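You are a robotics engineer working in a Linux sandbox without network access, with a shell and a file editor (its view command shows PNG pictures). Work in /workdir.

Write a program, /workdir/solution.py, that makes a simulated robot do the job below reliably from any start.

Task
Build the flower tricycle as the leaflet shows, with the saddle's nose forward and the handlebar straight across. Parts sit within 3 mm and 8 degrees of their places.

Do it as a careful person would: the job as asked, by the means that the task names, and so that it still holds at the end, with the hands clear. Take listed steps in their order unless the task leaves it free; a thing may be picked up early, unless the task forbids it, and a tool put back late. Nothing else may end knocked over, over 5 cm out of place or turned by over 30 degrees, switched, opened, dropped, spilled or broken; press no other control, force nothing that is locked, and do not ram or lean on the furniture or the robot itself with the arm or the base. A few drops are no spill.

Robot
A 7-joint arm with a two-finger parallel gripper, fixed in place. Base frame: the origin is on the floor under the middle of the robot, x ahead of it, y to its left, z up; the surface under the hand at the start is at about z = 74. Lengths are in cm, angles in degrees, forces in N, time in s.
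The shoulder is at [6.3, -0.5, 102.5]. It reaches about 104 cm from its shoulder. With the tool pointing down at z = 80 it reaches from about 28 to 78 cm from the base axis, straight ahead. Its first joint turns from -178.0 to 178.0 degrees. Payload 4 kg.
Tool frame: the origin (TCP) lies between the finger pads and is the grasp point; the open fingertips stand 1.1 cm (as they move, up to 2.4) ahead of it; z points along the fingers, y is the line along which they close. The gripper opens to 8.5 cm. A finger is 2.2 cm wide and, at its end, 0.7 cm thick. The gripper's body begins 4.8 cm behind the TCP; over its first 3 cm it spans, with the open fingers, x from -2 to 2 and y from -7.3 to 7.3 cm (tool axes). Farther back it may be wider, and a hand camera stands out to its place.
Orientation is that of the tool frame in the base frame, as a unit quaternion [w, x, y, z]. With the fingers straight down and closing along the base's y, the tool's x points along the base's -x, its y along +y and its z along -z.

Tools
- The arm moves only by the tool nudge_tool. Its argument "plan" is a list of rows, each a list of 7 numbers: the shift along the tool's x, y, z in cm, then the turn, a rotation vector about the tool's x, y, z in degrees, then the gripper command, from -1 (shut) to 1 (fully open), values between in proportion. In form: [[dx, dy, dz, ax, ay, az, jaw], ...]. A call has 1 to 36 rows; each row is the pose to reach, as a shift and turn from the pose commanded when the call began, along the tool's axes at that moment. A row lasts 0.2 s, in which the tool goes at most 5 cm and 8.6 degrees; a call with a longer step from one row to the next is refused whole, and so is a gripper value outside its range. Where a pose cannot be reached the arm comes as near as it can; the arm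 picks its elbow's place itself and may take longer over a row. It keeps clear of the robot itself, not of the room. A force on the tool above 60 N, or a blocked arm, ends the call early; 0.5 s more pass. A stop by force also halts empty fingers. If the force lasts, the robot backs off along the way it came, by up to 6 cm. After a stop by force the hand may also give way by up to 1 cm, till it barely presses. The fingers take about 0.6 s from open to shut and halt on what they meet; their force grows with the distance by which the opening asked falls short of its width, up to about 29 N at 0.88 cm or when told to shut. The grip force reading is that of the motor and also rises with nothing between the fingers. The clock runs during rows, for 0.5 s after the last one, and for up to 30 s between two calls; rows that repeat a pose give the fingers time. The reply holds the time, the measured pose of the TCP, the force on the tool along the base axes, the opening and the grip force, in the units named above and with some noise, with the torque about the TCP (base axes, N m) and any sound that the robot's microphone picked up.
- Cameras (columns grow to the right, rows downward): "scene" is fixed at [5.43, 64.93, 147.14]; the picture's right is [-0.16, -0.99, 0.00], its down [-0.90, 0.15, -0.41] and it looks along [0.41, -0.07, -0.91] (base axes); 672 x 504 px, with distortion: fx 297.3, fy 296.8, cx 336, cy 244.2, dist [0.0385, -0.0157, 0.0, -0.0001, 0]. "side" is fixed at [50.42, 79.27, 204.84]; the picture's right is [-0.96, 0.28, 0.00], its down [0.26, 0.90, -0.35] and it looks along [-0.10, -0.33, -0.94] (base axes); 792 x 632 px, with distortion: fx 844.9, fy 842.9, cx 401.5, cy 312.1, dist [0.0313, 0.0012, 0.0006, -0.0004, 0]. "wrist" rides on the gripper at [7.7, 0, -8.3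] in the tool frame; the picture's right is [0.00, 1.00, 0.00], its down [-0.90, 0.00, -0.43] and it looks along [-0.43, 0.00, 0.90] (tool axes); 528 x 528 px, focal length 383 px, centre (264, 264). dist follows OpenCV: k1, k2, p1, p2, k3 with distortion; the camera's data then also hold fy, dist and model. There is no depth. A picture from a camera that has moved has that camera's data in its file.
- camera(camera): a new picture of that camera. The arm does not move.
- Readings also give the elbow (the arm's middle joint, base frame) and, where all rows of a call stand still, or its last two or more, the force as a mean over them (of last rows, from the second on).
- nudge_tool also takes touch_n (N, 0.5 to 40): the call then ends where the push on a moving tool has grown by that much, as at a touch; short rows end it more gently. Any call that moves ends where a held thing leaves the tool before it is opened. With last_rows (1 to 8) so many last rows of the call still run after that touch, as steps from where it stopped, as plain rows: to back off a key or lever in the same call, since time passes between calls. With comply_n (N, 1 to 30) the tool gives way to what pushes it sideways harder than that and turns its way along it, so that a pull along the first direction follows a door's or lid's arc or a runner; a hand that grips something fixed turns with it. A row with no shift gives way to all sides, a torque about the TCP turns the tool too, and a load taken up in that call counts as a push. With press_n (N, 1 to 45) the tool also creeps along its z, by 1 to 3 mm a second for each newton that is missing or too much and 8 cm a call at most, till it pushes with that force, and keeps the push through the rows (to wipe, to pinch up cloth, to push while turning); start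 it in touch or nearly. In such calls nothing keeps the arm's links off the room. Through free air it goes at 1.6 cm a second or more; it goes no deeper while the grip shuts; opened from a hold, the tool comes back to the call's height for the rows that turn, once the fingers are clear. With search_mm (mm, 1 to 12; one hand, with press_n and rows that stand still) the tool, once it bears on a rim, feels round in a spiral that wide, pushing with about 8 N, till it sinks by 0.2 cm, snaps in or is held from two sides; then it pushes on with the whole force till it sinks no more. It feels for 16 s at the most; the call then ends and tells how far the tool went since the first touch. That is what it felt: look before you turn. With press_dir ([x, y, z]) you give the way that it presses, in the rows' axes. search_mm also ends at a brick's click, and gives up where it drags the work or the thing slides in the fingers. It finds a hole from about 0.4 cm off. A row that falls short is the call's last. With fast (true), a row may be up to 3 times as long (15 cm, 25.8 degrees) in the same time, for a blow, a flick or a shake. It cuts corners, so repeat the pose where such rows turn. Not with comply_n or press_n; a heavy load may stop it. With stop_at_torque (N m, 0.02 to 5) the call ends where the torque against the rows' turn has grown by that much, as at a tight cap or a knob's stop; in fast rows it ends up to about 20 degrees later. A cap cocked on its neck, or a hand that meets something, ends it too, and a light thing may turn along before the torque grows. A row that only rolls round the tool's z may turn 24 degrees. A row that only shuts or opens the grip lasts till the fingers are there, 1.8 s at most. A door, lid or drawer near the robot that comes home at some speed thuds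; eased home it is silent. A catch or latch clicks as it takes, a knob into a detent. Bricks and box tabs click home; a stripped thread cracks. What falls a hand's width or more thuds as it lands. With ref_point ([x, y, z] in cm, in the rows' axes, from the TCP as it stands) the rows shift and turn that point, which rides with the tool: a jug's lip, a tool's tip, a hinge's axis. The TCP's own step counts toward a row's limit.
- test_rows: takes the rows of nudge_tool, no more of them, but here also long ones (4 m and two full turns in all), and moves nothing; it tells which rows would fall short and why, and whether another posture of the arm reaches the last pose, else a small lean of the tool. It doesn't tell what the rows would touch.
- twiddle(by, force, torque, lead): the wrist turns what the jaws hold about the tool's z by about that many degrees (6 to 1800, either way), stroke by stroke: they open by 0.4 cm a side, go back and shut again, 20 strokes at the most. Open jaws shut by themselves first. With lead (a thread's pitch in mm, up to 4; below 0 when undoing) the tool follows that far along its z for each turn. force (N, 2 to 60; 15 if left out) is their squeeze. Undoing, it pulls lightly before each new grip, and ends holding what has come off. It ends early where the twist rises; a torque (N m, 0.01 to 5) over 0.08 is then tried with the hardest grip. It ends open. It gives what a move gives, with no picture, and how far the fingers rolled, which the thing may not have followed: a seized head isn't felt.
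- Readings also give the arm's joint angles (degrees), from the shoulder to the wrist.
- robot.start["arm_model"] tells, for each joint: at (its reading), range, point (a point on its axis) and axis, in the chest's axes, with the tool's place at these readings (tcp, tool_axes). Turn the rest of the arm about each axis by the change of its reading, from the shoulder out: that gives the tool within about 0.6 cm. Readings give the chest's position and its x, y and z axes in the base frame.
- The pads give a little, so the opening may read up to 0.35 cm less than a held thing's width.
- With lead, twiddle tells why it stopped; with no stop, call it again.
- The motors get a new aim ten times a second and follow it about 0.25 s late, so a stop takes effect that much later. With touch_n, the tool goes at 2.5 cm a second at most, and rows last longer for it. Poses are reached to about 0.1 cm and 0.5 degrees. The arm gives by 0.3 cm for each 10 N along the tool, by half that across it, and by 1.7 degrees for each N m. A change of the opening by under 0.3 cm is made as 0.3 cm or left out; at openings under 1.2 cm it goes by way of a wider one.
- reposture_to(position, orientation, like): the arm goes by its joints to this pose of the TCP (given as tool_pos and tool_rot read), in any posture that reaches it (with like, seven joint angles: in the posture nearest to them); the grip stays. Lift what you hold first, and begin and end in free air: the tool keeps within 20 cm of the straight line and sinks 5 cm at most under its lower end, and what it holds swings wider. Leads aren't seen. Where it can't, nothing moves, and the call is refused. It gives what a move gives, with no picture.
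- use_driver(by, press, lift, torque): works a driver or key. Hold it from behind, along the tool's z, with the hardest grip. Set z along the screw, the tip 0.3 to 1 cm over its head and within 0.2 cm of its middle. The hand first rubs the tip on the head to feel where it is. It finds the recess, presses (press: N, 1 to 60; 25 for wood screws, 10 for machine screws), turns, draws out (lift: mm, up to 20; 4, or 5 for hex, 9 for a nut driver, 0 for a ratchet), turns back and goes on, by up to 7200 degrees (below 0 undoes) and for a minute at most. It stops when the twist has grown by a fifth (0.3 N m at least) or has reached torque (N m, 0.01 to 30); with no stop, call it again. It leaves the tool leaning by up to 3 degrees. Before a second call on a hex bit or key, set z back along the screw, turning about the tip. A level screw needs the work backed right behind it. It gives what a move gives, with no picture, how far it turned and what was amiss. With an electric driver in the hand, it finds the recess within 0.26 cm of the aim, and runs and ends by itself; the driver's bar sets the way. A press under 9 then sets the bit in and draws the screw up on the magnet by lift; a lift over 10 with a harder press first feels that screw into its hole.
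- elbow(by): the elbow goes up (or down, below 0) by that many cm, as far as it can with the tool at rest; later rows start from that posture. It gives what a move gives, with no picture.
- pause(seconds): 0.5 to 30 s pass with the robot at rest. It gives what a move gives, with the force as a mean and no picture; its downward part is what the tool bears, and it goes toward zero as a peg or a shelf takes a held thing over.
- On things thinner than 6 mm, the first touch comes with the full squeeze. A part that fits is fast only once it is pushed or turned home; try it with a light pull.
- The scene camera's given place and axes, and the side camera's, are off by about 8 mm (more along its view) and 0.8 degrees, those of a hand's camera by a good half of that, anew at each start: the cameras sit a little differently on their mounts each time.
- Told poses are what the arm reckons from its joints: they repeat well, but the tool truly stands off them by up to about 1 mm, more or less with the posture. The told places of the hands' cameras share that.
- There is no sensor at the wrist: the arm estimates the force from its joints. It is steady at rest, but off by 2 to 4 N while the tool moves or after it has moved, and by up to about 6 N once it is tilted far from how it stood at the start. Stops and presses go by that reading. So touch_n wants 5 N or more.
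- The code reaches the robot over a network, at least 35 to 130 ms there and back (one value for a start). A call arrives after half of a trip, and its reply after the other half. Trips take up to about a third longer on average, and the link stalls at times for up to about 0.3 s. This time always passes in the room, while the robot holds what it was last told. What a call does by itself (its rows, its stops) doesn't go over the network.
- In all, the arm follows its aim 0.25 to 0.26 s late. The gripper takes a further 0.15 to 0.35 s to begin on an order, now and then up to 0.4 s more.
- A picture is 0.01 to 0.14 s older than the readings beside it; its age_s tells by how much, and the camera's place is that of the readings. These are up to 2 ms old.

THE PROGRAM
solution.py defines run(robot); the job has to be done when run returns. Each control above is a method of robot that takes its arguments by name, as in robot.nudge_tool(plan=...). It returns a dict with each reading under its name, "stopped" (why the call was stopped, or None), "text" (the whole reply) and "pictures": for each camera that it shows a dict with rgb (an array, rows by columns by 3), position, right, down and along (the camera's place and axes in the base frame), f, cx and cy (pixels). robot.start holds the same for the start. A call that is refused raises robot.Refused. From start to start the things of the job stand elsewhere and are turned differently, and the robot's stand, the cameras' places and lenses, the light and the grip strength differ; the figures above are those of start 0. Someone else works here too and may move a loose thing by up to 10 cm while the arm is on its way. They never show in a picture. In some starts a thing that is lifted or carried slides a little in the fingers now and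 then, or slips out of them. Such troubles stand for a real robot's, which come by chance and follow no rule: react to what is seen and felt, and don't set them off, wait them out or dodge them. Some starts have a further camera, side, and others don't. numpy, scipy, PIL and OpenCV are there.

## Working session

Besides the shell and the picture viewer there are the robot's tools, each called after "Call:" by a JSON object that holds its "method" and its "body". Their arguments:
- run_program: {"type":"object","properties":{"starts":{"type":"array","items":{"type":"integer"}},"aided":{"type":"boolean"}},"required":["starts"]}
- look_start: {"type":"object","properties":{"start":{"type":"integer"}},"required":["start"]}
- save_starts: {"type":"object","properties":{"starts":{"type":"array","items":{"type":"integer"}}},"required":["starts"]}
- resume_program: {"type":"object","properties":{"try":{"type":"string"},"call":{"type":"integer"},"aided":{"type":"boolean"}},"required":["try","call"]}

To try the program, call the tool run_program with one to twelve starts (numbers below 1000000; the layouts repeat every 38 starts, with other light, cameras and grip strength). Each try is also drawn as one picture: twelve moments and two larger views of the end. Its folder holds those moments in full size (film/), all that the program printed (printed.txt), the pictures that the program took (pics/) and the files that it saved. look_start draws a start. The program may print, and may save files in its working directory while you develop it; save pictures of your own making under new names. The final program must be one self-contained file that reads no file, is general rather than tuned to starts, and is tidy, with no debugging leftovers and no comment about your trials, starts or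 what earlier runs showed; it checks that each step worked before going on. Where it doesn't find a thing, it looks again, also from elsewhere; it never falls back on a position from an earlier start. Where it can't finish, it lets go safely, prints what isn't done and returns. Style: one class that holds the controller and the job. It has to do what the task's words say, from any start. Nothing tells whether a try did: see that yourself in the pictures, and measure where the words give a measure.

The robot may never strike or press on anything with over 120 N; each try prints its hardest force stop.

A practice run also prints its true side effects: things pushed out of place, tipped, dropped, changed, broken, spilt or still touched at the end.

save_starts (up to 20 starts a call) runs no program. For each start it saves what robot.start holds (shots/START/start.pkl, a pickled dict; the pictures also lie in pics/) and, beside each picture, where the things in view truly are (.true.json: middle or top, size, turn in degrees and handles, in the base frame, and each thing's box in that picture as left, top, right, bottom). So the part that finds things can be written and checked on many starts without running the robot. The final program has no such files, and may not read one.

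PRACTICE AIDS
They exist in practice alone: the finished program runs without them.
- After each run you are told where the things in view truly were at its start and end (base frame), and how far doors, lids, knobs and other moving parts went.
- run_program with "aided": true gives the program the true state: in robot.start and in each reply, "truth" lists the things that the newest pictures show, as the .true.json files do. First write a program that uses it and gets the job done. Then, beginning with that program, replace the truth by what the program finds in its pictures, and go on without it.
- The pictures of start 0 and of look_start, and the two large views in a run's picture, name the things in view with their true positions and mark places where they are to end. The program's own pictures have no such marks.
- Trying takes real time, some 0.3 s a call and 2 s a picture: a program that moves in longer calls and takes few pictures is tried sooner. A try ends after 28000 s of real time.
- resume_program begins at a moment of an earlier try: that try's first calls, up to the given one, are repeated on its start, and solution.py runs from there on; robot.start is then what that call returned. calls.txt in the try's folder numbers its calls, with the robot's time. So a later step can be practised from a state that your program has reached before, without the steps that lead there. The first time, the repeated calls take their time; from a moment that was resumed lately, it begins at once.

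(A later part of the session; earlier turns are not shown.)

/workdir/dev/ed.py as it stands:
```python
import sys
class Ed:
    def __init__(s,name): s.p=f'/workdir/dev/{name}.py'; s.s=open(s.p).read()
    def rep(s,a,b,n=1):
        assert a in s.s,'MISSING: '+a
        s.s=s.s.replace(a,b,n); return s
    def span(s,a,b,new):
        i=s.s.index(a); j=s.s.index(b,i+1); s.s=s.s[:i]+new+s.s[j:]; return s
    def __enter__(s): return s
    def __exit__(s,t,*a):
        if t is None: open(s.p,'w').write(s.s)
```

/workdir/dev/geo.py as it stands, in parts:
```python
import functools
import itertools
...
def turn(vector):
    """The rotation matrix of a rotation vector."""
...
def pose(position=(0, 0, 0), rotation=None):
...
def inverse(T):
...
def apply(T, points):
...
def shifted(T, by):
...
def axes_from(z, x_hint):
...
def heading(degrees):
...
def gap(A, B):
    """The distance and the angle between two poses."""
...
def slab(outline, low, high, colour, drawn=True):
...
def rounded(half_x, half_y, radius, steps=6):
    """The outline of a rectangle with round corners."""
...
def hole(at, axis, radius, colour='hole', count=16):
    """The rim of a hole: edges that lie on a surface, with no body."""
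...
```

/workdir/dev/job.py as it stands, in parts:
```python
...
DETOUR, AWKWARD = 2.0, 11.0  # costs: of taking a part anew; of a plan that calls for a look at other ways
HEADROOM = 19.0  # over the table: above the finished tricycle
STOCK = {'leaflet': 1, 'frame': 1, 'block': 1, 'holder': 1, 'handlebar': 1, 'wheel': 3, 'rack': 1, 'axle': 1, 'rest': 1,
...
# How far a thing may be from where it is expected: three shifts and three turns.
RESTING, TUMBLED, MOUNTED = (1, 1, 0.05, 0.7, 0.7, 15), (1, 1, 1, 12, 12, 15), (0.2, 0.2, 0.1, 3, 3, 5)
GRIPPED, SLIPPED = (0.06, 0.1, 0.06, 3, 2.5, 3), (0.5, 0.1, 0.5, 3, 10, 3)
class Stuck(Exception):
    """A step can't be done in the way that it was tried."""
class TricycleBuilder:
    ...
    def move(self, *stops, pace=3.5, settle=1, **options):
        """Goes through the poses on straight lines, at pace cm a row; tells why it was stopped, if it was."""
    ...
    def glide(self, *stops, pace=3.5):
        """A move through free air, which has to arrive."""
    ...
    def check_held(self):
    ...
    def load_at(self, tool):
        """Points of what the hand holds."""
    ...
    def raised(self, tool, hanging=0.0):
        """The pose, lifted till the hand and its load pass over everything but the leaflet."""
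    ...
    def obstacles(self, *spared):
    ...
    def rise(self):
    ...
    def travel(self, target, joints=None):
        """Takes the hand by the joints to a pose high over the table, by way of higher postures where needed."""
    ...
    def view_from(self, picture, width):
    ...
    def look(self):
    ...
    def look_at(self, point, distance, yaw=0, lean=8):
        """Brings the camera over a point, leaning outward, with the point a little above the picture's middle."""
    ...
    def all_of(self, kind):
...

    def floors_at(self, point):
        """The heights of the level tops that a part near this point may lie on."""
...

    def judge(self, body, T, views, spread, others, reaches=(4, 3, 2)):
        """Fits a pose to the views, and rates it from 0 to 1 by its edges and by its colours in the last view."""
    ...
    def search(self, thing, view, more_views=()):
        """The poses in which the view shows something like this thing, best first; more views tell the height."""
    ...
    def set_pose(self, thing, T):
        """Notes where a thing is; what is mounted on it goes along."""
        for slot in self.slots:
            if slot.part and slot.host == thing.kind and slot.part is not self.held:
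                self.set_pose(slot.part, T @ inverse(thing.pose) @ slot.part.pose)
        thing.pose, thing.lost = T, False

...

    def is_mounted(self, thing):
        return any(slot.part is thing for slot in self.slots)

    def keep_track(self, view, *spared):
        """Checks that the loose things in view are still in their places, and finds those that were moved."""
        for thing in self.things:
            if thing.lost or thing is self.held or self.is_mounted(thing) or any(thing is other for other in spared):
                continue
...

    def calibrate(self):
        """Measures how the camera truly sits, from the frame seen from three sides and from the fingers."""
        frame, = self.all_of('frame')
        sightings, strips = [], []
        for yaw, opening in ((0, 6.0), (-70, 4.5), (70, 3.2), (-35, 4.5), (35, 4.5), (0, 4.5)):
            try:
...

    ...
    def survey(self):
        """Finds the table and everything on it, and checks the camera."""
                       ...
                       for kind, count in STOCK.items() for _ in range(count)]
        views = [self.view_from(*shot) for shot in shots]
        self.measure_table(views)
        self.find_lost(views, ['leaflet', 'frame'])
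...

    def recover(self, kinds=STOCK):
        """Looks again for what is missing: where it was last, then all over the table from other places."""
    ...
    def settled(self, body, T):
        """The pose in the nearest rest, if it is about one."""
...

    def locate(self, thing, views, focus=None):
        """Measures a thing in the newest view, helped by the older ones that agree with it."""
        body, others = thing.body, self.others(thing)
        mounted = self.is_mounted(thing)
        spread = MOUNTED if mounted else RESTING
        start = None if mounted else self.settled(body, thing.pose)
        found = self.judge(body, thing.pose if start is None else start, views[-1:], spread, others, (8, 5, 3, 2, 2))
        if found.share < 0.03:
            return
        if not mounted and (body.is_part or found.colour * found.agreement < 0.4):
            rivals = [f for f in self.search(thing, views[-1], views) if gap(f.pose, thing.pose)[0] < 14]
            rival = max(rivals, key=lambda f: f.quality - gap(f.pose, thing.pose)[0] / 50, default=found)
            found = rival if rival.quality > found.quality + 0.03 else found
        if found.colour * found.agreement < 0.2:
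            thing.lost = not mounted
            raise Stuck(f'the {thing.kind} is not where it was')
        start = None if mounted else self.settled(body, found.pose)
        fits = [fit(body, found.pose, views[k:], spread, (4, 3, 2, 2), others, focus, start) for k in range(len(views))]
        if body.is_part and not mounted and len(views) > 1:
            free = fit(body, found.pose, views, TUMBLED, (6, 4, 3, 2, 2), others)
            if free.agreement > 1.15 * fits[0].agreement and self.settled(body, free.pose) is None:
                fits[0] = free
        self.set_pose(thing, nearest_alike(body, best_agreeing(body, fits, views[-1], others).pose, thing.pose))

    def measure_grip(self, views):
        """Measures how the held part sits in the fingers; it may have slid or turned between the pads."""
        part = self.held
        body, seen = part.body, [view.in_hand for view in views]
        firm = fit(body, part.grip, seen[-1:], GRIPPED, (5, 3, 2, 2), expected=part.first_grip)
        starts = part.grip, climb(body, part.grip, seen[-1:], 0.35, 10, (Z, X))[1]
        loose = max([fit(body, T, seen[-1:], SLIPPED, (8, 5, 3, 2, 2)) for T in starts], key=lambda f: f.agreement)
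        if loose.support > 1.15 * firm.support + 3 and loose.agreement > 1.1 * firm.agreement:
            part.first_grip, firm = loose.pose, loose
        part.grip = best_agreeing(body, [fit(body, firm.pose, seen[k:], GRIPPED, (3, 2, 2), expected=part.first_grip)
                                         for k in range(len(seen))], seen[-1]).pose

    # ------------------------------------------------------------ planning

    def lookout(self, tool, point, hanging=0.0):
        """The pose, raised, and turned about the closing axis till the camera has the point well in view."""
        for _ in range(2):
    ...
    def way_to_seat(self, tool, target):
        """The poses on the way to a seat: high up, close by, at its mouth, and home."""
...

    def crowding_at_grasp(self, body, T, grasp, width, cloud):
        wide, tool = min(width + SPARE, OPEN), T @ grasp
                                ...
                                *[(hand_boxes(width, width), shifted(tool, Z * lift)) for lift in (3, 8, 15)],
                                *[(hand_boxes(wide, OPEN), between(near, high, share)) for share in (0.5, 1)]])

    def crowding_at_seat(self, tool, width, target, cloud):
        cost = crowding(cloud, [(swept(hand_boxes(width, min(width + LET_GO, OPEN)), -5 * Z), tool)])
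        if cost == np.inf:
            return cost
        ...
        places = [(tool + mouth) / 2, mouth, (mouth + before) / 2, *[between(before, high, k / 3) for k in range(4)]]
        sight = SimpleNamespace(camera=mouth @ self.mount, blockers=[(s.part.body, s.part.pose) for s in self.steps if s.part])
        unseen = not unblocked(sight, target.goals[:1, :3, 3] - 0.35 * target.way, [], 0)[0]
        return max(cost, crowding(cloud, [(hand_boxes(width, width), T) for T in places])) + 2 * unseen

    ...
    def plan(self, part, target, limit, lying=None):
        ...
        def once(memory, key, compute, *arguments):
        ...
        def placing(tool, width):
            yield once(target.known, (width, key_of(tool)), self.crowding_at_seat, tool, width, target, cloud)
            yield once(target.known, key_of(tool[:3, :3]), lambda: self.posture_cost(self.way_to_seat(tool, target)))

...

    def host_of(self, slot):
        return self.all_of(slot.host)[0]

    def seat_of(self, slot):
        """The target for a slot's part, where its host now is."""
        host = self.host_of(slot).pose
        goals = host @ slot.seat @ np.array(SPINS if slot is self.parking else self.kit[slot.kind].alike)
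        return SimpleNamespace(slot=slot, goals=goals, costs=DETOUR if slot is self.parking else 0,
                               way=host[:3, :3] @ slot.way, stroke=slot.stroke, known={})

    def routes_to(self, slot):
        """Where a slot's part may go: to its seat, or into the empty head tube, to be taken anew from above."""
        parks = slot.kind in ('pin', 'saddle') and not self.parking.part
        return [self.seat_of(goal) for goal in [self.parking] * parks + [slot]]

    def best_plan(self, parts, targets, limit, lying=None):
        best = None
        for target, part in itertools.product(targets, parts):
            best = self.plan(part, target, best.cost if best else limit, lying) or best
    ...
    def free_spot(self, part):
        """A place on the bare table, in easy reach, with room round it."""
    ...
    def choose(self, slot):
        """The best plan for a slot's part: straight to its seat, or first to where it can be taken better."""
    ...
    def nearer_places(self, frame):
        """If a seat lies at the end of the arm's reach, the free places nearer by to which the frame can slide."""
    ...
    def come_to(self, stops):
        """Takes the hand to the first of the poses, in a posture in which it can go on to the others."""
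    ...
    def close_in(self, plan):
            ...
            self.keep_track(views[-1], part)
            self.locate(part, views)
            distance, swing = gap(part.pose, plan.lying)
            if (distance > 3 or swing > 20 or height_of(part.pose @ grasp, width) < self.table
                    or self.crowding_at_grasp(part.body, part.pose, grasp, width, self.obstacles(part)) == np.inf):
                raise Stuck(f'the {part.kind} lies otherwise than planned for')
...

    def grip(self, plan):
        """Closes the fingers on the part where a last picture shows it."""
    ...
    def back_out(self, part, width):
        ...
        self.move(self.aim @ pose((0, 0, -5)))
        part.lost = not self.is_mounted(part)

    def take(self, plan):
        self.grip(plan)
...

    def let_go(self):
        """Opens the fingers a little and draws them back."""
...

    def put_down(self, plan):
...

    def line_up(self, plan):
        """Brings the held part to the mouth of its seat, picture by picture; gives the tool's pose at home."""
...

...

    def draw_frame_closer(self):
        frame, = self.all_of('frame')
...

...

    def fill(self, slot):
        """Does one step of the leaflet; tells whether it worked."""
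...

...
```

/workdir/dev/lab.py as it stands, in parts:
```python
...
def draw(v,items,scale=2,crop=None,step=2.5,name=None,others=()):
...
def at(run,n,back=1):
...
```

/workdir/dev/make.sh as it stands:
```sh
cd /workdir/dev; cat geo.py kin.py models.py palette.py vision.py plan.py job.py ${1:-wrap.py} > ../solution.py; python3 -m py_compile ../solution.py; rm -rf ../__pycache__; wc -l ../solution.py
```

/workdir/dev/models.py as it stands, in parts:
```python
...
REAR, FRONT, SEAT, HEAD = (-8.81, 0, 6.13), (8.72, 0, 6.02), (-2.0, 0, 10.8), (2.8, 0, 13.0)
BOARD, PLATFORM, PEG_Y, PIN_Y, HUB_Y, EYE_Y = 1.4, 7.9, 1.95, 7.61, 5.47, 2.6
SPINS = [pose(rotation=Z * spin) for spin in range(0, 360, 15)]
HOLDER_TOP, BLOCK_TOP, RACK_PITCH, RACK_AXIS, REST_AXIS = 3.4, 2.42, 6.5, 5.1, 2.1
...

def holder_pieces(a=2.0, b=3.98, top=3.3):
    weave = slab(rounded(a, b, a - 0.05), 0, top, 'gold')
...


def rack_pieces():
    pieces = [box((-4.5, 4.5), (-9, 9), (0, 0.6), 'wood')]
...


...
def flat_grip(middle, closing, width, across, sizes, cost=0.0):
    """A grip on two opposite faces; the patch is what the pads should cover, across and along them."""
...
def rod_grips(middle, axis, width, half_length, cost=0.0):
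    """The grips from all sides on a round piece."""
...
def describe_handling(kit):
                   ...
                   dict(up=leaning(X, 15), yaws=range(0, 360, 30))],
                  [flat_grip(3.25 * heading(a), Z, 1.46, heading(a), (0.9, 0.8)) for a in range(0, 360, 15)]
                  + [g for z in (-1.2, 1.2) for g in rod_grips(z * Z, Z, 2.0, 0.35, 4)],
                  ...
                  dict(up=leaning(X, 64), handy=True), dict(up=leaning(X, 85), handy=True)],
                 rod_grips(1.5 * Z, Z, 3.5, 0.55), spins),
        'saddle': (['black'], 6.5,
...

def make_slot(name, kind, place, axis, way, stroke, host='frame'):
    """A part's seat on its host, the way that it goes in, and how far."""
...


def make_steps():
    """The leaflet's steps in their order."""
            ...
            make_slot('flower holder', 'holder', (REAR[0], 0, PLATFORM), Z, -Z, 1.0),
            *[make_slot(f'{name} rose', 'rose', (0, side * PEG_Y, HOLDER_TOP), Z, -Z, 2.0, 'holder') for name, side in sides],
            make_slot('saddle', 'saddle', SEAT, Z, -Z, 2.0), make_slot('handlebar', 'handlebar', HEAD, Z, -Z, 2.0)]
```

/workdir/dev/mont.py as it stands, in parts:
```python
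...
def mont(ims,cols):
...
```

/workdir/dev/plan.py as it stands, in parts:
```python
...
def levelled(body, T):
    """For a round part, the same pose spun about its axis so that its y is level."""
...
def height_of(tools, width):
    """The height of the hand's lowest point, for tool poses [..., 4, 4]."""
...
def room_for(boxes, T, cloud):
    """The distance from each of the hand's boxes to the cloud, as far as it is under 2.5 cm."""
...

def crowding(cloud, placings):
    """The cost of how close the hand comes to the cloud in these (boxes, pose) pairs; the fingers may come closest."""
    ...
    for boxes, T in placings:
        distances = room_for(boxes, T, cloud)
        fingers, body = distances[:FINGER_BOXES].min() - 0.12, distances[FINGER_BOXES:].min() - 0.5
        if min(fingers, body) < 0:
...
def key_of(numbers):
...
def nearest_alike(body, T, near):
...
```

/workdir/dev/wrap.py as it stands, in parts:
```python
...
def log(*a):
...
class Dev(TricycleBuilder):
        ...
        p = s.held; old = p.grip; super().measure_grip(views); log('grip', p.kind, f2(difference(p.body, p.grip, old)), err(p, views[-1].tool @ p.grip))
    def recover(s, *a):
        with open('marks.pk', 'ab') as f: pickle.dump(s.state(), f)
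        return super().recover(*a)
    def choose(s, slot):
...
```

```bash
cd /workdir/dev; python3 - <<'E'
from ed import Ed
with Ed('models') as e:
    e.span("def holder_pieces(","def rack_pieces",'''def holder_pieces():
    weave = slab(rounded(2.08, 4.0, 2.03), 0, 3.15, 'gold')
    weave.crease[:] = False
    return [weave, slab(rounded(1.83, 3.8, 1.82), 3.05, HOLDER_TOP, 'moss'),
            *[hole((0, side * PEG_Y, HOLDER_TOP), Z, 0.37) for side in (-1, 1)]]


''')
    e.span("def make_slot(","def make_steps",'''def make_slot(name, kind, place, axis, way, stroke):
    """A part's seat on the frame, the way that it goes in, and how far."""
    return SimpleNamespace(name=name, kind=kind, seat=pose(place, axes_from(axis, X)), way=np.array(way, float),
                           stroke=stroke, part=None, misses=0)


''')
    e.rep("""'rose', (0, side * PEG_Y, HOLDER_TOP), Z, -Z, 2.0, 'holder') for name, side in sides],""",
          """'rose', (REAR[0], side * PEG_Y, PLATFORM + HOLDER_TOP), Z, -Z, 2.0)
              for name, side in sides],""")
    e.rep("rod_grips(1.5 * Z, Z, 3.5, 0.55)","rod_grips(1.5 * Z, Z, 3.35, 0.55)")
    e.rep("[flat_grip(3.25 * heading(a), Z, 1.46, heading(a), (0.9, 0.8)) for a in range(0, 360, 15)]",
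          "[flat_grip(radius * heading(a), Z, 1.46, heading(a), (0.9, 0.8), cost)\n                   for a in range(0, 360, 15) for radius, cost in ((2.55, 0), (3.25, 1.5))]")
with Ed('plan') as e:
    e.rep("def crowding(cloud, placings):","def crowding(cloud, placings, slack=0.0):")
    e.rep("        distances = room_for(boxes, T, cloud)\n","        distances = room_for(boxes, T, cloud) + slack\n")
with Ed('job') as e:
    e.rep("RESTING, TUMBLED, MOUNTED = (1, 1, 0.05, 0.7, 0.7, 15), (1, 1, 1, 12, 12, 15), (0.2, 0.2, 0.1, 3, 3, 5)","RESTING, TUMBLED = (1, 1, 0.05, 0.7, 0.7, 15), (1, 1, 1, 12, 12, 15)")
    e.rep("HEADROOM =","SLACK = 0.11  # how much closer to things the hand may come once it is under way than it was planned to\nHEADROOM =")
    e.span("        for slot in self.slots:\n            if slot.part and slot.host","        thing.pose, thing.lost = T, False",
'''        for slot in self.slots if thing.kind == 'frame' else ():
            if slot.part and slot.part is not self.held:
                slot.part.pose = T @ inverse(thing.pose) @ slot.part.pose
''')
    e.span("    def is_mounted(self","    def keep_track",'''    def slot_of(self, thing):
        return next((slot for slot in self.slots if slot.part is thing), None)

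''')
    e.rep("self.is_mounted(thing) or any","self.slot_of(thing) or any")
    e.rep("not self.is_mounted(part)","not self.slot_of(part)")
    e.rep("""        frame, = self.all_of('frame')
        sightings, strips = [], []""","""        frame, sightings, strips = self.frame, [], []""")
    e.rep("""        views = [self.view_from(*shot) for shot in shots]
        self.measure_table""","""        views = [self.view_from(*shot) for shot in shots]
        self.measure_table""")
    e.rep("    def floors_at(self","""    @property
    def frame(self):
        return self.all_of('frame')[0]

    def floors_at(self""")
    e.span("    def locate(self","    def measure_grip",'''    def locate(self, thing, views, focus=None):
        """Measures a loose thing in the newest view, helped by the older ones that agree with it."""
        body, others = thing.body, self.others(thing)
        start = self.settled(body, thing.pose)
        found = self.judge(body, thing.pose if start is None else start, views[-1:], RESTING, others, (8, 5, 3, 2, 2))
        if found.share < 0.03:
            return
        if body.is_part or found.colour * found.agreement < 0.4:
            rivals = [f for f in self.search(thing, views[-1], views) if gap(f.pose, thing.pose)[0] < 14]
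            rival = max(rivals, key=lambda f: f.quality - gap(f.pose, thing.pose)[0] / 50, default=found)
            found = rival if rival.quality > found.quality + 0.03 else found
        if found.colour * found.agreement < 0.2:
            thing.lost = True
            raise Stuck(f'the {thing.kind} is not where it was')
        start = self.settled(body, found.pose)
        fits = [fit(body, found.pose, views[k:], RESTING, (4, 3, 2, 2), others, focus, start) for k in range(len(views))]
        if body.is_part and len(views) > 1:
            free = fit(body, found.pose, views, TUMBLED, (6, 4, 3, 2, 2), others)
            if free.agreement > 1.35 * fits[0].agreement and self.settled(body, free.pose) is None:
                fits[0] = free
        self.set_pose(thing, nearest_alike(body, best_agreeing(body, fits, views[-1], others).pose, thing.pose))

    def locate_mounted(self, slot, views):
        """Measures a part in its slot, in which it can slide and spin; tells whether any view shows it there."""
        part, others = slot.part, self.others(slot.part)
        way, axis = self.frame.pose[:3, :3] @ slot.way, part.pose[:3, 2]
        spread = np.diag(np.square([0.08] * 3 + [3] * 3))
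        spread[:3, :3] += np.outer(way, way) * 0.5 ** 2
        spread[3:, 3:] += np.outer(axis, axis) * 8 ** 2
        seat = self.nearest_seat(slot, part.pose)
        expected = shifted(seat, way * min(0, (part.pose - seat)[:3, 3] @ way))
        fits = [fit(part.body, T, views, spread, (8, 5, 3, 2, 2), others, expected=expected) for T in (expected, part.pose)]
        found = max(fits, key=lambda f: f.agreement)
        sights = [likeness(part.body, found.pose, view, others) for view in views]
        if found.agreement < 0.2 or not any(share > 0.1 and colour > 0.25 for share, colour in sights):
            return False
        part.pose = found.pose
        return True

    def inspect(self, slots, views=()):
        """Measures the frame and these slots' parts, looking from more sides while one of them isn't seen."""
        views, unseen = list(views), slots
        for yaw in [None] * bool(views) + [-60, 60, 0, 150]:
            if yaw is not None:
                try:
                    self.look_at(apply(self.frame.pose, np.mean([s.seat[:3, 3] for s in unseen], 0)), 30, yaw, lean=-5)
                except Stuck:
                    continue
                views.append(self.look())
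            self.locate(self.frame, views)
            if len(slots) == 1 or len(views) > 1:
                unseen = [slot for slot in unseen if not self.locate_mounted(slot, views)]
            if not unseen:
                return
        for slot in unseen:
            print(f'The {slot.name} is not in its place')
            slot.part.lost, slot.part = True, None

    def sits_right(self, slot):
        if not slot.part:
            return False
        distance, swing = gap(slot.part.pose, self.nearest_seat(slot, slot.part.pose))
        return distance < 0.25 and swing < 5.5

''')
    e.rep("def crowding_at_grasp(self, body, T, grasp, width, cloud):","def crowding_at_grasp(self, body, T, grasp, width, cloud, slack=0.0):")
    e.rep("for share in (0.5, 1)]])\n","for share in (0.5, 1)]], slack)\n")
    e.rep("def crowding_at_seat(self, tool, width, target, cloud):","def crowding_at_seat(self, tool, width, target, cloud, slack):")
    e.rep("-5 * Z), tool)])\n        if cost","-5 * Z), tool)], slack)\n        if cost")
    e.rep("for T in places])) + 2 * unseen","for T in places], slack)) + 2 * unseen")
    e.rep("sight = SimpleNamespace(camera=mouth @ self.mount, blockers=[(s.part.body, s.part.pose) for s in self.steps if s.part])",
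          "mounted = [(s.part.body, s.part.pose) for s in self.steps if s.part and s is not target.slot]\n        sight = SimpleNamespace(camera=mouth @ self.mount, blockers=mounted)")
    e.rep("yield once(target.known, (width, key_of(tool)), self.crowding_at_seat, tool, width, target, cloud)",
          "yield once(target.known, (width, held, key_of(tool)), self.crowding_at_seat, tool, width, target, cloud, SLACK * held)")
    e.span("    def host_of(self","    def routes_to",'''    def seat_of(self, slot):
        """The target for a slot's part, where the frame now is."""
        parks = slot is self.parking
        goals = self.frame.pose @ slot.seat @ np.array(SPINS if parks else self.kit[slot.kind].alike)
        return SimpleNamespace(slot=slot, goals=goals, costs=DETOUR * parks, way=self.frame.pose[:3, :3] @ slot.way,
                               stroke=slot.stroke, known={})

    def nearest_seat(self, slot, T):
        """Of the poses in which a part sits right in the slot, the one turned least from T."""
        seat = self.frame.pose @ slot.seat
        if slot is self.parking:
            return pose(seat[:3, 3], axes_from(seat[:3, 2], T[:3, 0]))
        return nearest_alike(self.kit[slot.kind], seat, T)

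''')
    e.rep("""            self.locate(part, views)
            distance""","""            if not (self.slot_of(part) and self.locate_mounted(self.slot_of(part), views)):
                self.unmount(part)
                self.locate(part, views)
            distance""")
    e.rep("grasp, width, self.obstacles(part)) == np.inf","grasp, width, self.obstacles(part), SLACK) == np.inf")
    e.span("    def take(self, plan):","    def let_go",'''    def unmount(self, part):
        if self.slot_of(part):
            self.slot_of(part).part = None

    def take(self, plan):
        self.grip(plan)
        self.unmount(plan.part)
        self.glide(shifted(self.aim, 3 * Z), pace=0.8)
        self.rise()

''')
    e.span("    def line_up(self","    def draw_frame_closer",'''    def sight(self, plan, views):
        """Takes a picture, and gives the way to the seat for the frame and the grip as they now are."""
        part, slot, planned = self.held, plan.target.slot, plan.goal @ plan.grasp
        views.append(self.look())
        self.locate(self.frame, views, apply(self.frame.pose, slot.seat[:3, 3]))
        self.measure_grip(views)
        home = self.nearest_seat(slot, planned @ part.grip) @ inverse(part.grip)
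        distance, swing = gap(home, planned)
        if distance > 3 or swing > 20:
            raise Stuck('the frame or the grip is not as planned for')
        return self.way_to_seat(home, self.seat_of(slot))

    def insert(self, plan):
        """Brings the held part to the mouth of its seat, picture by picture, and pushes it home."""
        part, slot, views = self.held, plan.target.slot, []
        self.come_to(self.way_to_seat(plan.goal @ plan.grasp, plan.target))
        for stop in (1, 2, 2):
            stops = self.sight(plan, views)
            if stop == 1:
                self.keep_track(views[-1], self.frame)
            if (height_of(stops[-1], part.width) < self.table or
                    self.crowding_at_seat(stops[-1], part.width, self.seat_of(slot), self.obstacles(), SLACK) == np.inf):
                raise Stuck('the hand has no room at the seat')
            self.glide(stops[stop], pace=2.0)
        self.push_home(plan, stops[-1])

    def push_home(self, plan, home):
        """Pushes the held part in and lets go once a picture shows it home; else draws it out again.

        A level push can shove the frame along without being felt, so it is checked on the way."""
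        part, slot = self.held, plan.target.slot
        way, slot.part = self.seat_of(slot).way, part
        level = abs(way[2]) < 0.5
        aside = turn(way * 137 * slot.misses) @ Z * 0.12 * (level and slot.misses > 1)

        def short():
            return (home - self.tool)[:3, 3] @ way

        try:
            for left, enough in [(slot.stroke - 1.7, 0)] * (level and short() > 3) + [(0, 0.2), (0, 0.45)]:
                self.move(shifted(home, way * ((0.05 if level else 0.25) - left) + aside * bool(left)), pace=0.3, touch_n=8)
                if slot.misses and not level and short() > slot.stroke - 0.4 and self.width > part.width - 0.75:
                    self.move(self.aim, press_n=8, search_mm=3, press_dir=(way @ self.tool[:3, :3]).tolist())
                self.check_held()
                home = self.sight(plan, [])[-1]
                if short() > left + 0.6 or gap(shifted(self.tool, way * short()), home)[0] > 0.6:
                    break
                if short() < enough:
                    self.let_go()
                    self.inspect([slot], [self.look()])
                    return
            slot.misses += 1
            raise Stuck(f'the {part.kind} did not go in')
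        except Stuck:
            if self.held:
                slot.part = None
                self.move(shifted(self.aim, -way * max(slot.stroke + 0.8 - short(), 0.5)), pace=0.8)
            raise

    def reseat(self, slot):
        """Takes hold of a part that doesn't sit right in its slot, and pushes it home again."""
        part, target = slot.part, self.seat_of(slot)
        target.goals = self.nearest_seat(slot, levelled(part.body, part.pose))[None]
        plan = self.plan(part, target, 25.0)
        if plan is None:
            raise Stuck(f'there is no room to take the {part.kind} again')
        self.grip(plan)
        self.push_home(plan, self.sight(plan, [])[-1])

    def put_away(self):
        """Frees the hand of a part that can't be mounted."""
        with contextlib.suppress(Stuck):
            spot = self.free_spot(self.held)
            self.travel(self.raised(shifted(self.aim, (spot - self.aim[:3, 3]) * [1, 1, 0])))
        if self.held:
            self.move(shifted(self.aim, Z * (self.table - self.load_at(self.aim)[:, 2].min())), pace=0.5, touch_n=7)
            self.let_go()

''')
    e.rep("""        frame, = self.all_of('frame')
        target = self.nearer_places(frame)
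        plan = target and self.plan(frame, target, 15.0)""","""        target = self.nearer_places(self.frame)
        plan = target and self.plan(self.frame, target, 15.0)""")
    i=e.s.index("    def fill(self, slot):"); e.s=e.s[:i]+'''    def advance(self, slot):
        """Does the next thing that brings the slot's part nearer to its seat."""
        self.recover([slot.kind, 'frame'])
        if slot.part:
            self.inspect([slot])
            if slot.part and not self.sits_right(slot):
                self.reseat(slot)
            return
        if not self.held:
            self.draw_frame_closer()
        plan = self.choose(slot)
        if not self.held:
            self.take(plan)
            plan = self.plan(self.held, plan.target, 50.0) or self.choose(slot)
        if plan.target.slot:
            self.insert(plan)
        else:
            self.put_down(plan)

    def fill(self, slot):
        """Does one step of the leaflet; tells whether it worked."""
        for _ in range(12):
            if self.sits_right(slot):
                return True
            try:
                self.advance(slot)
            except Stuck as trouble:
                print(f'{slot.name}: {trouble}')
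        return self.sits_right(slot)

    def build(self):
        """Builds the tricycle, checks it, and says what isn't done."""
        try:
            self.survey()
            for _ in range(3):
                if not all(self.fill(slot) for slot in self.steps):
                    break
                self.inspect(self.steps)
                if all(self.sits_right(slot) for slot in self.steps):
                    break
        except (Stuck, self.robot.Refused) as trouble:
            print(f'Stopped: {trouble}')
        if self.held:
            self.put_away()
        self.rise()
        undone = [slot.name for slot in self.steps if not self.sits_right(slot)]
        print('Not done: ' + ', '.join(undone) if undone else 'The tricycle is built.')
'''
with Ed('geo') as e: e.rep("import functools","import contextlib\nimport functools")
with Ed('wrap') as e:
    e.rep("    def measure_grip(s","""    def locate_mounted(s, slot, views):
        r = super().locate_mounted(slot, views); p = slot.part; seat = s.nearest_seat(slot, p.pose)
        log('MOUNTED', slot.name, len(views), r, f2(np.r_[s.frame.pose[:3, :3].T @ (p.pose - seat)[:3, 3], gap(p.pose, seat)[1]]), err(p)); return r
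    def measure_grip(s""")
    e.rep("""    def recover(s, *a):
        with open('marks.pk', 'ab') as f: pickle.dump(s.state(), f)
        return super().recover(*a)""","""    def advance(s, *a):
        with open('marks.pk', 'ab') as f: pickle.dump(s.state(), f)
        return super().advance(*a)""")
E
sed -i 's/PLAN|PRINT/PLAN|MOUNTED|PRINT/' S; sh make.sh; cd ..; export OMP_NUM_THREADS=1 OPENBLAS_NUM_THREADS=1; rm -f /tmp/v.png; python3 - <<'E'
exec(open('/workdir/dev/lab.py').read())
ims=[]
for run,n in [('013_start18',353),('013_start18',361),('013_start18',373),('013_start18',380)]:
    b,V,tr=at(run,n); v=V[-1]; h=b.all_of('saddle')[0]; t=[t for t in tr if 'saddle' in t['name']][0]; print(t)
    T=pose(t['centre'],Z*t['yaw'])@pose(-h.body.middle)
    c=pixels_of(v,apply(T,h.body.middle)).astype(int); x0,y0=np.clip(c-90,0,348)
    w=SimpleNamespace(**{**vars(v),'blockers':v.blockers[:1],'rgb':np.uint8(255*(v.rgb/255.)**0.6)})
    ims.append(draw(w,[(h.body,T)],scale=3,crop=180,step=5))
cv2.imwrite('/tmp/v.png',mont(ims,2))
E
```

```text
1901 ../solution.py
{'name': 'black saddle', 'centre': [46.0, -26.6, 76.3], 'size': [4.2, 3.1, 3.8], 'yaw': -65.0, 'tilt': 0, 'foot_top_z': [74.4, 78.2]}
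{'name': 'black saddle', 'centre': [46.0, -26.6, 76.3], 'size': [4.2, 3.1, 3.8], 'yaw': -65.0, 'tilt': 0, 'foot_top_z': [74.4, 78.2]}
{'name': 'black saddle', 'centre': [40.1, 8.8, 91.9], 'size': [4.2, 3.1, 3.8], 'yaw': 32.0, 'tilt': 2, 'foot_top_z': [90.0, 93.9]}
{'name': 'black saddle', 'centre': [40.1, 8.9, 84.7], 'size': [4.2, 3.1, 3.8], 'yaw': 34.0, 'tilt': 0, 'foot_top_z': [82.8, 86.6]}
```

View /tmp/v.png

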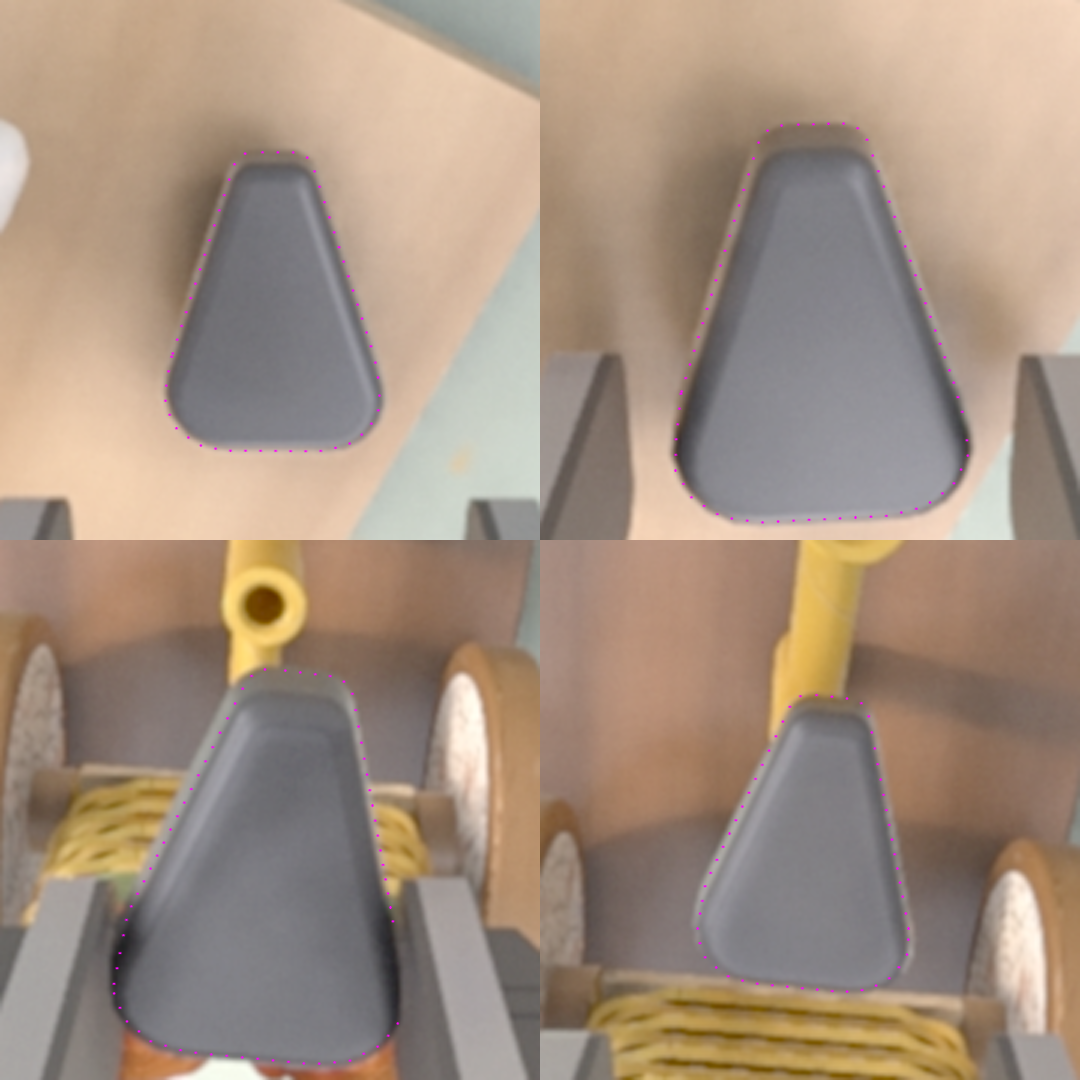

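```bash
cd /workdir; ls; ls dev; wc -l dev/*.py solution.py; cat dev/make.sh; cat dev/wrap.py
```

```text
data
dev
pics
runs
shots
solution.py
start0
L
S
base.py
base2.py
boot.py
cal.py
cal_fing.py
cal_fing2.py
cal_frame.py
cal_holder.py
cal_parts.py
cal_strip.py
cal_strip2.py
e1.py
ed.py
geo.py
geo_old.py
job.py
kin.py
lab.py
label.py
label2.py
make.sh
models.py
mont.py
palette.py
plan.py
resume.py
t1.py
t10.py
t11.py
t12.py
t13.py
t14.py
t2.py
t3.py
t4.py
t5.py
t6.py
t7.py
t8.py
t8b.py
t9.py
train.py
v.py
vision.py
wrap.py
z.py
    91 dev/base.py
    46 dev/base2.py
    13 dev/boot.py
    74 dev/cal.py
    18 dev/cal_fing.py
    43 dev/cal_fing2.py
    40 dev/cal_frame.py
    32 dev/cal_holder.py
    79 dev/cal_parts.py
    15 dev/cal_strip.py
    16 dev/cal_strip2.py
    17 dev/e1.py
    11 dev/ed.py
   204 dev/geo.py
   206 dev/geo_old.py
   867 dev/job.py
   118 dev/kin.py
    69 dev/lab.py
    37 dev/label.py
    14 dev/label2.py
   244 dev/models.py
    14 dev/mont.py
    25 dev/palette.py
   104 dev/plan.py
    11 dev/resume.py
     7 dev/t1.py
    14 dev/t10.py
    10 dev/t11.py
     8 dev/t12.py
     5 dev/t13.py
    12 dev/t14.py
     9 dev/t2.py
     7 dev/t3.py
     2 dev/t4.py
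    23 dev/t5.py
    35 dev/t6.py
    17 dev/t7.py
    12 dev/t8.py
    14 dev/t8b.py
    10 dev/t9.py
    34 dev/train.py
     8 dev/v.py
   265 dev/vision.py
    74 dev/wrap.py
     9 dev/z.py
  1901 solution.py
  4884 total
cd /workdir/dev; cat geo.py kin.py models.py palette.py vision.py plan.py job.py ${1:-wrap.py} > ../solution.py; python3 -m py_compile ../solution.py; rm -rf ../__pycache__; wc -l ../solution.py


# ---------------------------------------------------------------- DEV WRAPPER
import pickle, time, traceback, base64
RESUME = None
NAMES = {'tricycle frame':'frame','coiled paper wheel':'wheel','red linchpin':'pin','orange paper rose':'rose','black saddle':'saddle','gold handlebar':'handlebar','blue-headed axle':'axle','woven flower holder':'holder','axle rest':'rest','wheel stand':'rack','leaflet':'leaflet','pin block':'block'}
LOG = open('log.txt', 'w'); STATES = []
PLAIN = ('t','tool_pos','tool_rot','wrist_force','mean force','ft_torque','width','grasp_force','joint angles','elbow',"joints allow a turn about the tool's z of",'chest position','chest axes')
class Spy:
    def __init__(s, robot): s.r, s.start, s.Refused, s.n, s.t, s.truth, s.last, s.aim = robot, robot.start, robot.Refused, 0, 0, [], robot.start, None
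    def __getattr__(s, name):
        def call(**k):
            try: r = getattr(s.r, name)(**k)
            except s.Refused as e: log('REFUSED', name, str(e)[:200]); raise
            s.n += 1; s.t = r.get('t', s.t)
            if name == 'camera': s.truth = r.get('truth', [])
            else:
                s.last = r
                o = {a: np.round(b, 1).tolist() for a, b in k.items() if a not in ('plan', 'position', 'orientation', 'like')}
                e = '' if s.aim is None or name != 'nudge_tool' else 'e' + str(np.round(r['tool_pos'] - s.aim[:3, 3], 2).tolist()).replace(' ', '')
                log('', name[:3], len(k.get('plan', [])), o or '', str(np.round(r['tool_pos'], 2).tolist()).replace(' ', ''), e, 'F' + str(r['wrist_force']).replace(' ', ''), 'w', r['width'], r['grasp_force'], np.round(r['joint angles']).astype(int) if name[:3] == 'rep' else '', *[l.replace('the force on the tool changed by as much as was asked', 'TOUCH').split('; the commanded')[0] for l in r['text'].split('\n') if l.split(':')[0] not in PLAIN])
            return r
        return call
SPY = None
def log(*a):
    LOG.write(f'{SPY.n} {SPY.t:.0f} ' + ' '.join(map(str, a)) + '\n'); LOG.flush()
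def f2(a): return str(np.round(a, 2).tolist()).replace(' ', '')
def err(thing, T=None):
    T = thing.pose if T is None else T; c = apply(T, thing.body.middle); L = [t for t in SPY.truth if NAMES.get(t['name']) == thing.kind]
    if not L: return ''
    t = min(L, key=lambda t: np.linalg.norm(c - t['centre'])); return f"err {f2(c - t['centre'])} tilt {angle(T[:3, 2], Z):.0f}/{t['tilt']}"
def tilt_of(T): return round(angle(T[:3, 2], -Z) * (1 if T[2, 0] >= -0.01 else -1))
class Dev(TricycleBuilder):
    def state(s):
        return dict(n=SPY.n, things=[{k: v for k, v in vars(t).items() if k != 'body'} for t in s.things], held=next((i for i, t in enumerate(s.things) if t is s.held), None),
                    slots=[next((i for i, t in enumerate(s.things) if t is sl.part), None) for sl in s.slots], truth=SPY.truth,
                    **{k: v for k, v in vars(s).items() if k not in ('robot', 'kit', 'steps', 'slots', 'parking', 'things', 'held', 'stand')})
    def snapshot(s):
        p, w = super().snapshot(); st = s.state(); st['picture'] = {k: v for k, v in p.items() if k != 'rgb'}; st['png'] = cv2.imencode('.png', p['rgb'])[1]
        with open('states.pk', 'ab') as f: pickle.dump(st, f)
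        log('PICTURE'); return p, w
    def move(s, *stops, **k):
        SPY.aim = stops[-1]; return super().move(*stops, **k)
    def locate(s, thing, views, *a):
        old = thing.pose; super().locate(thing, views, *a); log('locate', thing.kind, len(views), 'moved', f2(difference(thing.body, thing.pose, old)), err(thing))
    def locate_mounted(s, slot, views):
        r = super().locate_mounted(slot, views); p = slot.part; seat = s.nearest_seat(slot, p.pose)
        log('MOUNTED', slot.name, len(views), r, f2(np.r_[s.frame.pose[:3, :3].T @ (p.pose - seat)[:3, 3], gap(p.pose, seat)[1]]), err(p)); return r
    def measure_grip(s, views):
        p = s.held; old = p.grip; super().measure_grip(views); log('grip', p.kind, f2(difference(p.body, p.grip, old)), err(p, views[-1].tool @ p.grip))
    def advance(s, *a):
        with open('marks.pk', 'ab') as f: pickle.dump(s.state(), f)
        return super().advance(*a)
    def choose(s, slot):
        t = time.process_time(); p = super().choose(slot); log('PLAN', slot.name, 'to', p.target.slot.name if p.target.slot else 'table', 'cost %.1f' % p.cost, 'w', p.width, tilt_of(p.lying @ p.grasp), tilt_of(p.goal @ p.grasp), 'cpu %.0f' % (time.process_time() - t)); return p
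    def survey(s):
        if RESUME:
            st = pickle.loads(base64.b64decode(RESUME)); SPY.n = st['n']
            for k, v in st.items():
                if k not in ('n', 'things', 'held', 'slots', 'truth'): setattr(s, k, v)
            s.things = [SimpleNamespace(body=s.kit[t['kind']], **t) for t in st['things']]
            s.held = None if st['held'] is None else s.things[st['held']]
            for sl, i in zip(s.slots, st['slots']): sl.part = None if i is None else s.things[i]
            return
        super().survey(); log('SURVEY table %.2f' % s.table, f2(s.correction[:3, 3]), *[f'{t.kind}:' + ('LOST' if t.lost else str(np.round(apply(t.pose, t.body.middle), 1)) + '%.0f' % angle(t.pose[:3, 2], Z)) for t in s.things])
_print = print
def print(*a): log('PRINT', *a); _print(SPY.n, *a)
def run(robot):
    global SPY
    SPY = Spy(robot); np.set_printoptions(suppress=True, linewidth=200)
    if RESUME: SPY.start = pickle.loads(base64.b64decode(START))
    try: Dev(SPY).build()
    except Exception: log(traceback.format_exc()); _print(traceback.format_exc()[-500:])
    log('END cpu %.0f' % time.process_time())
```

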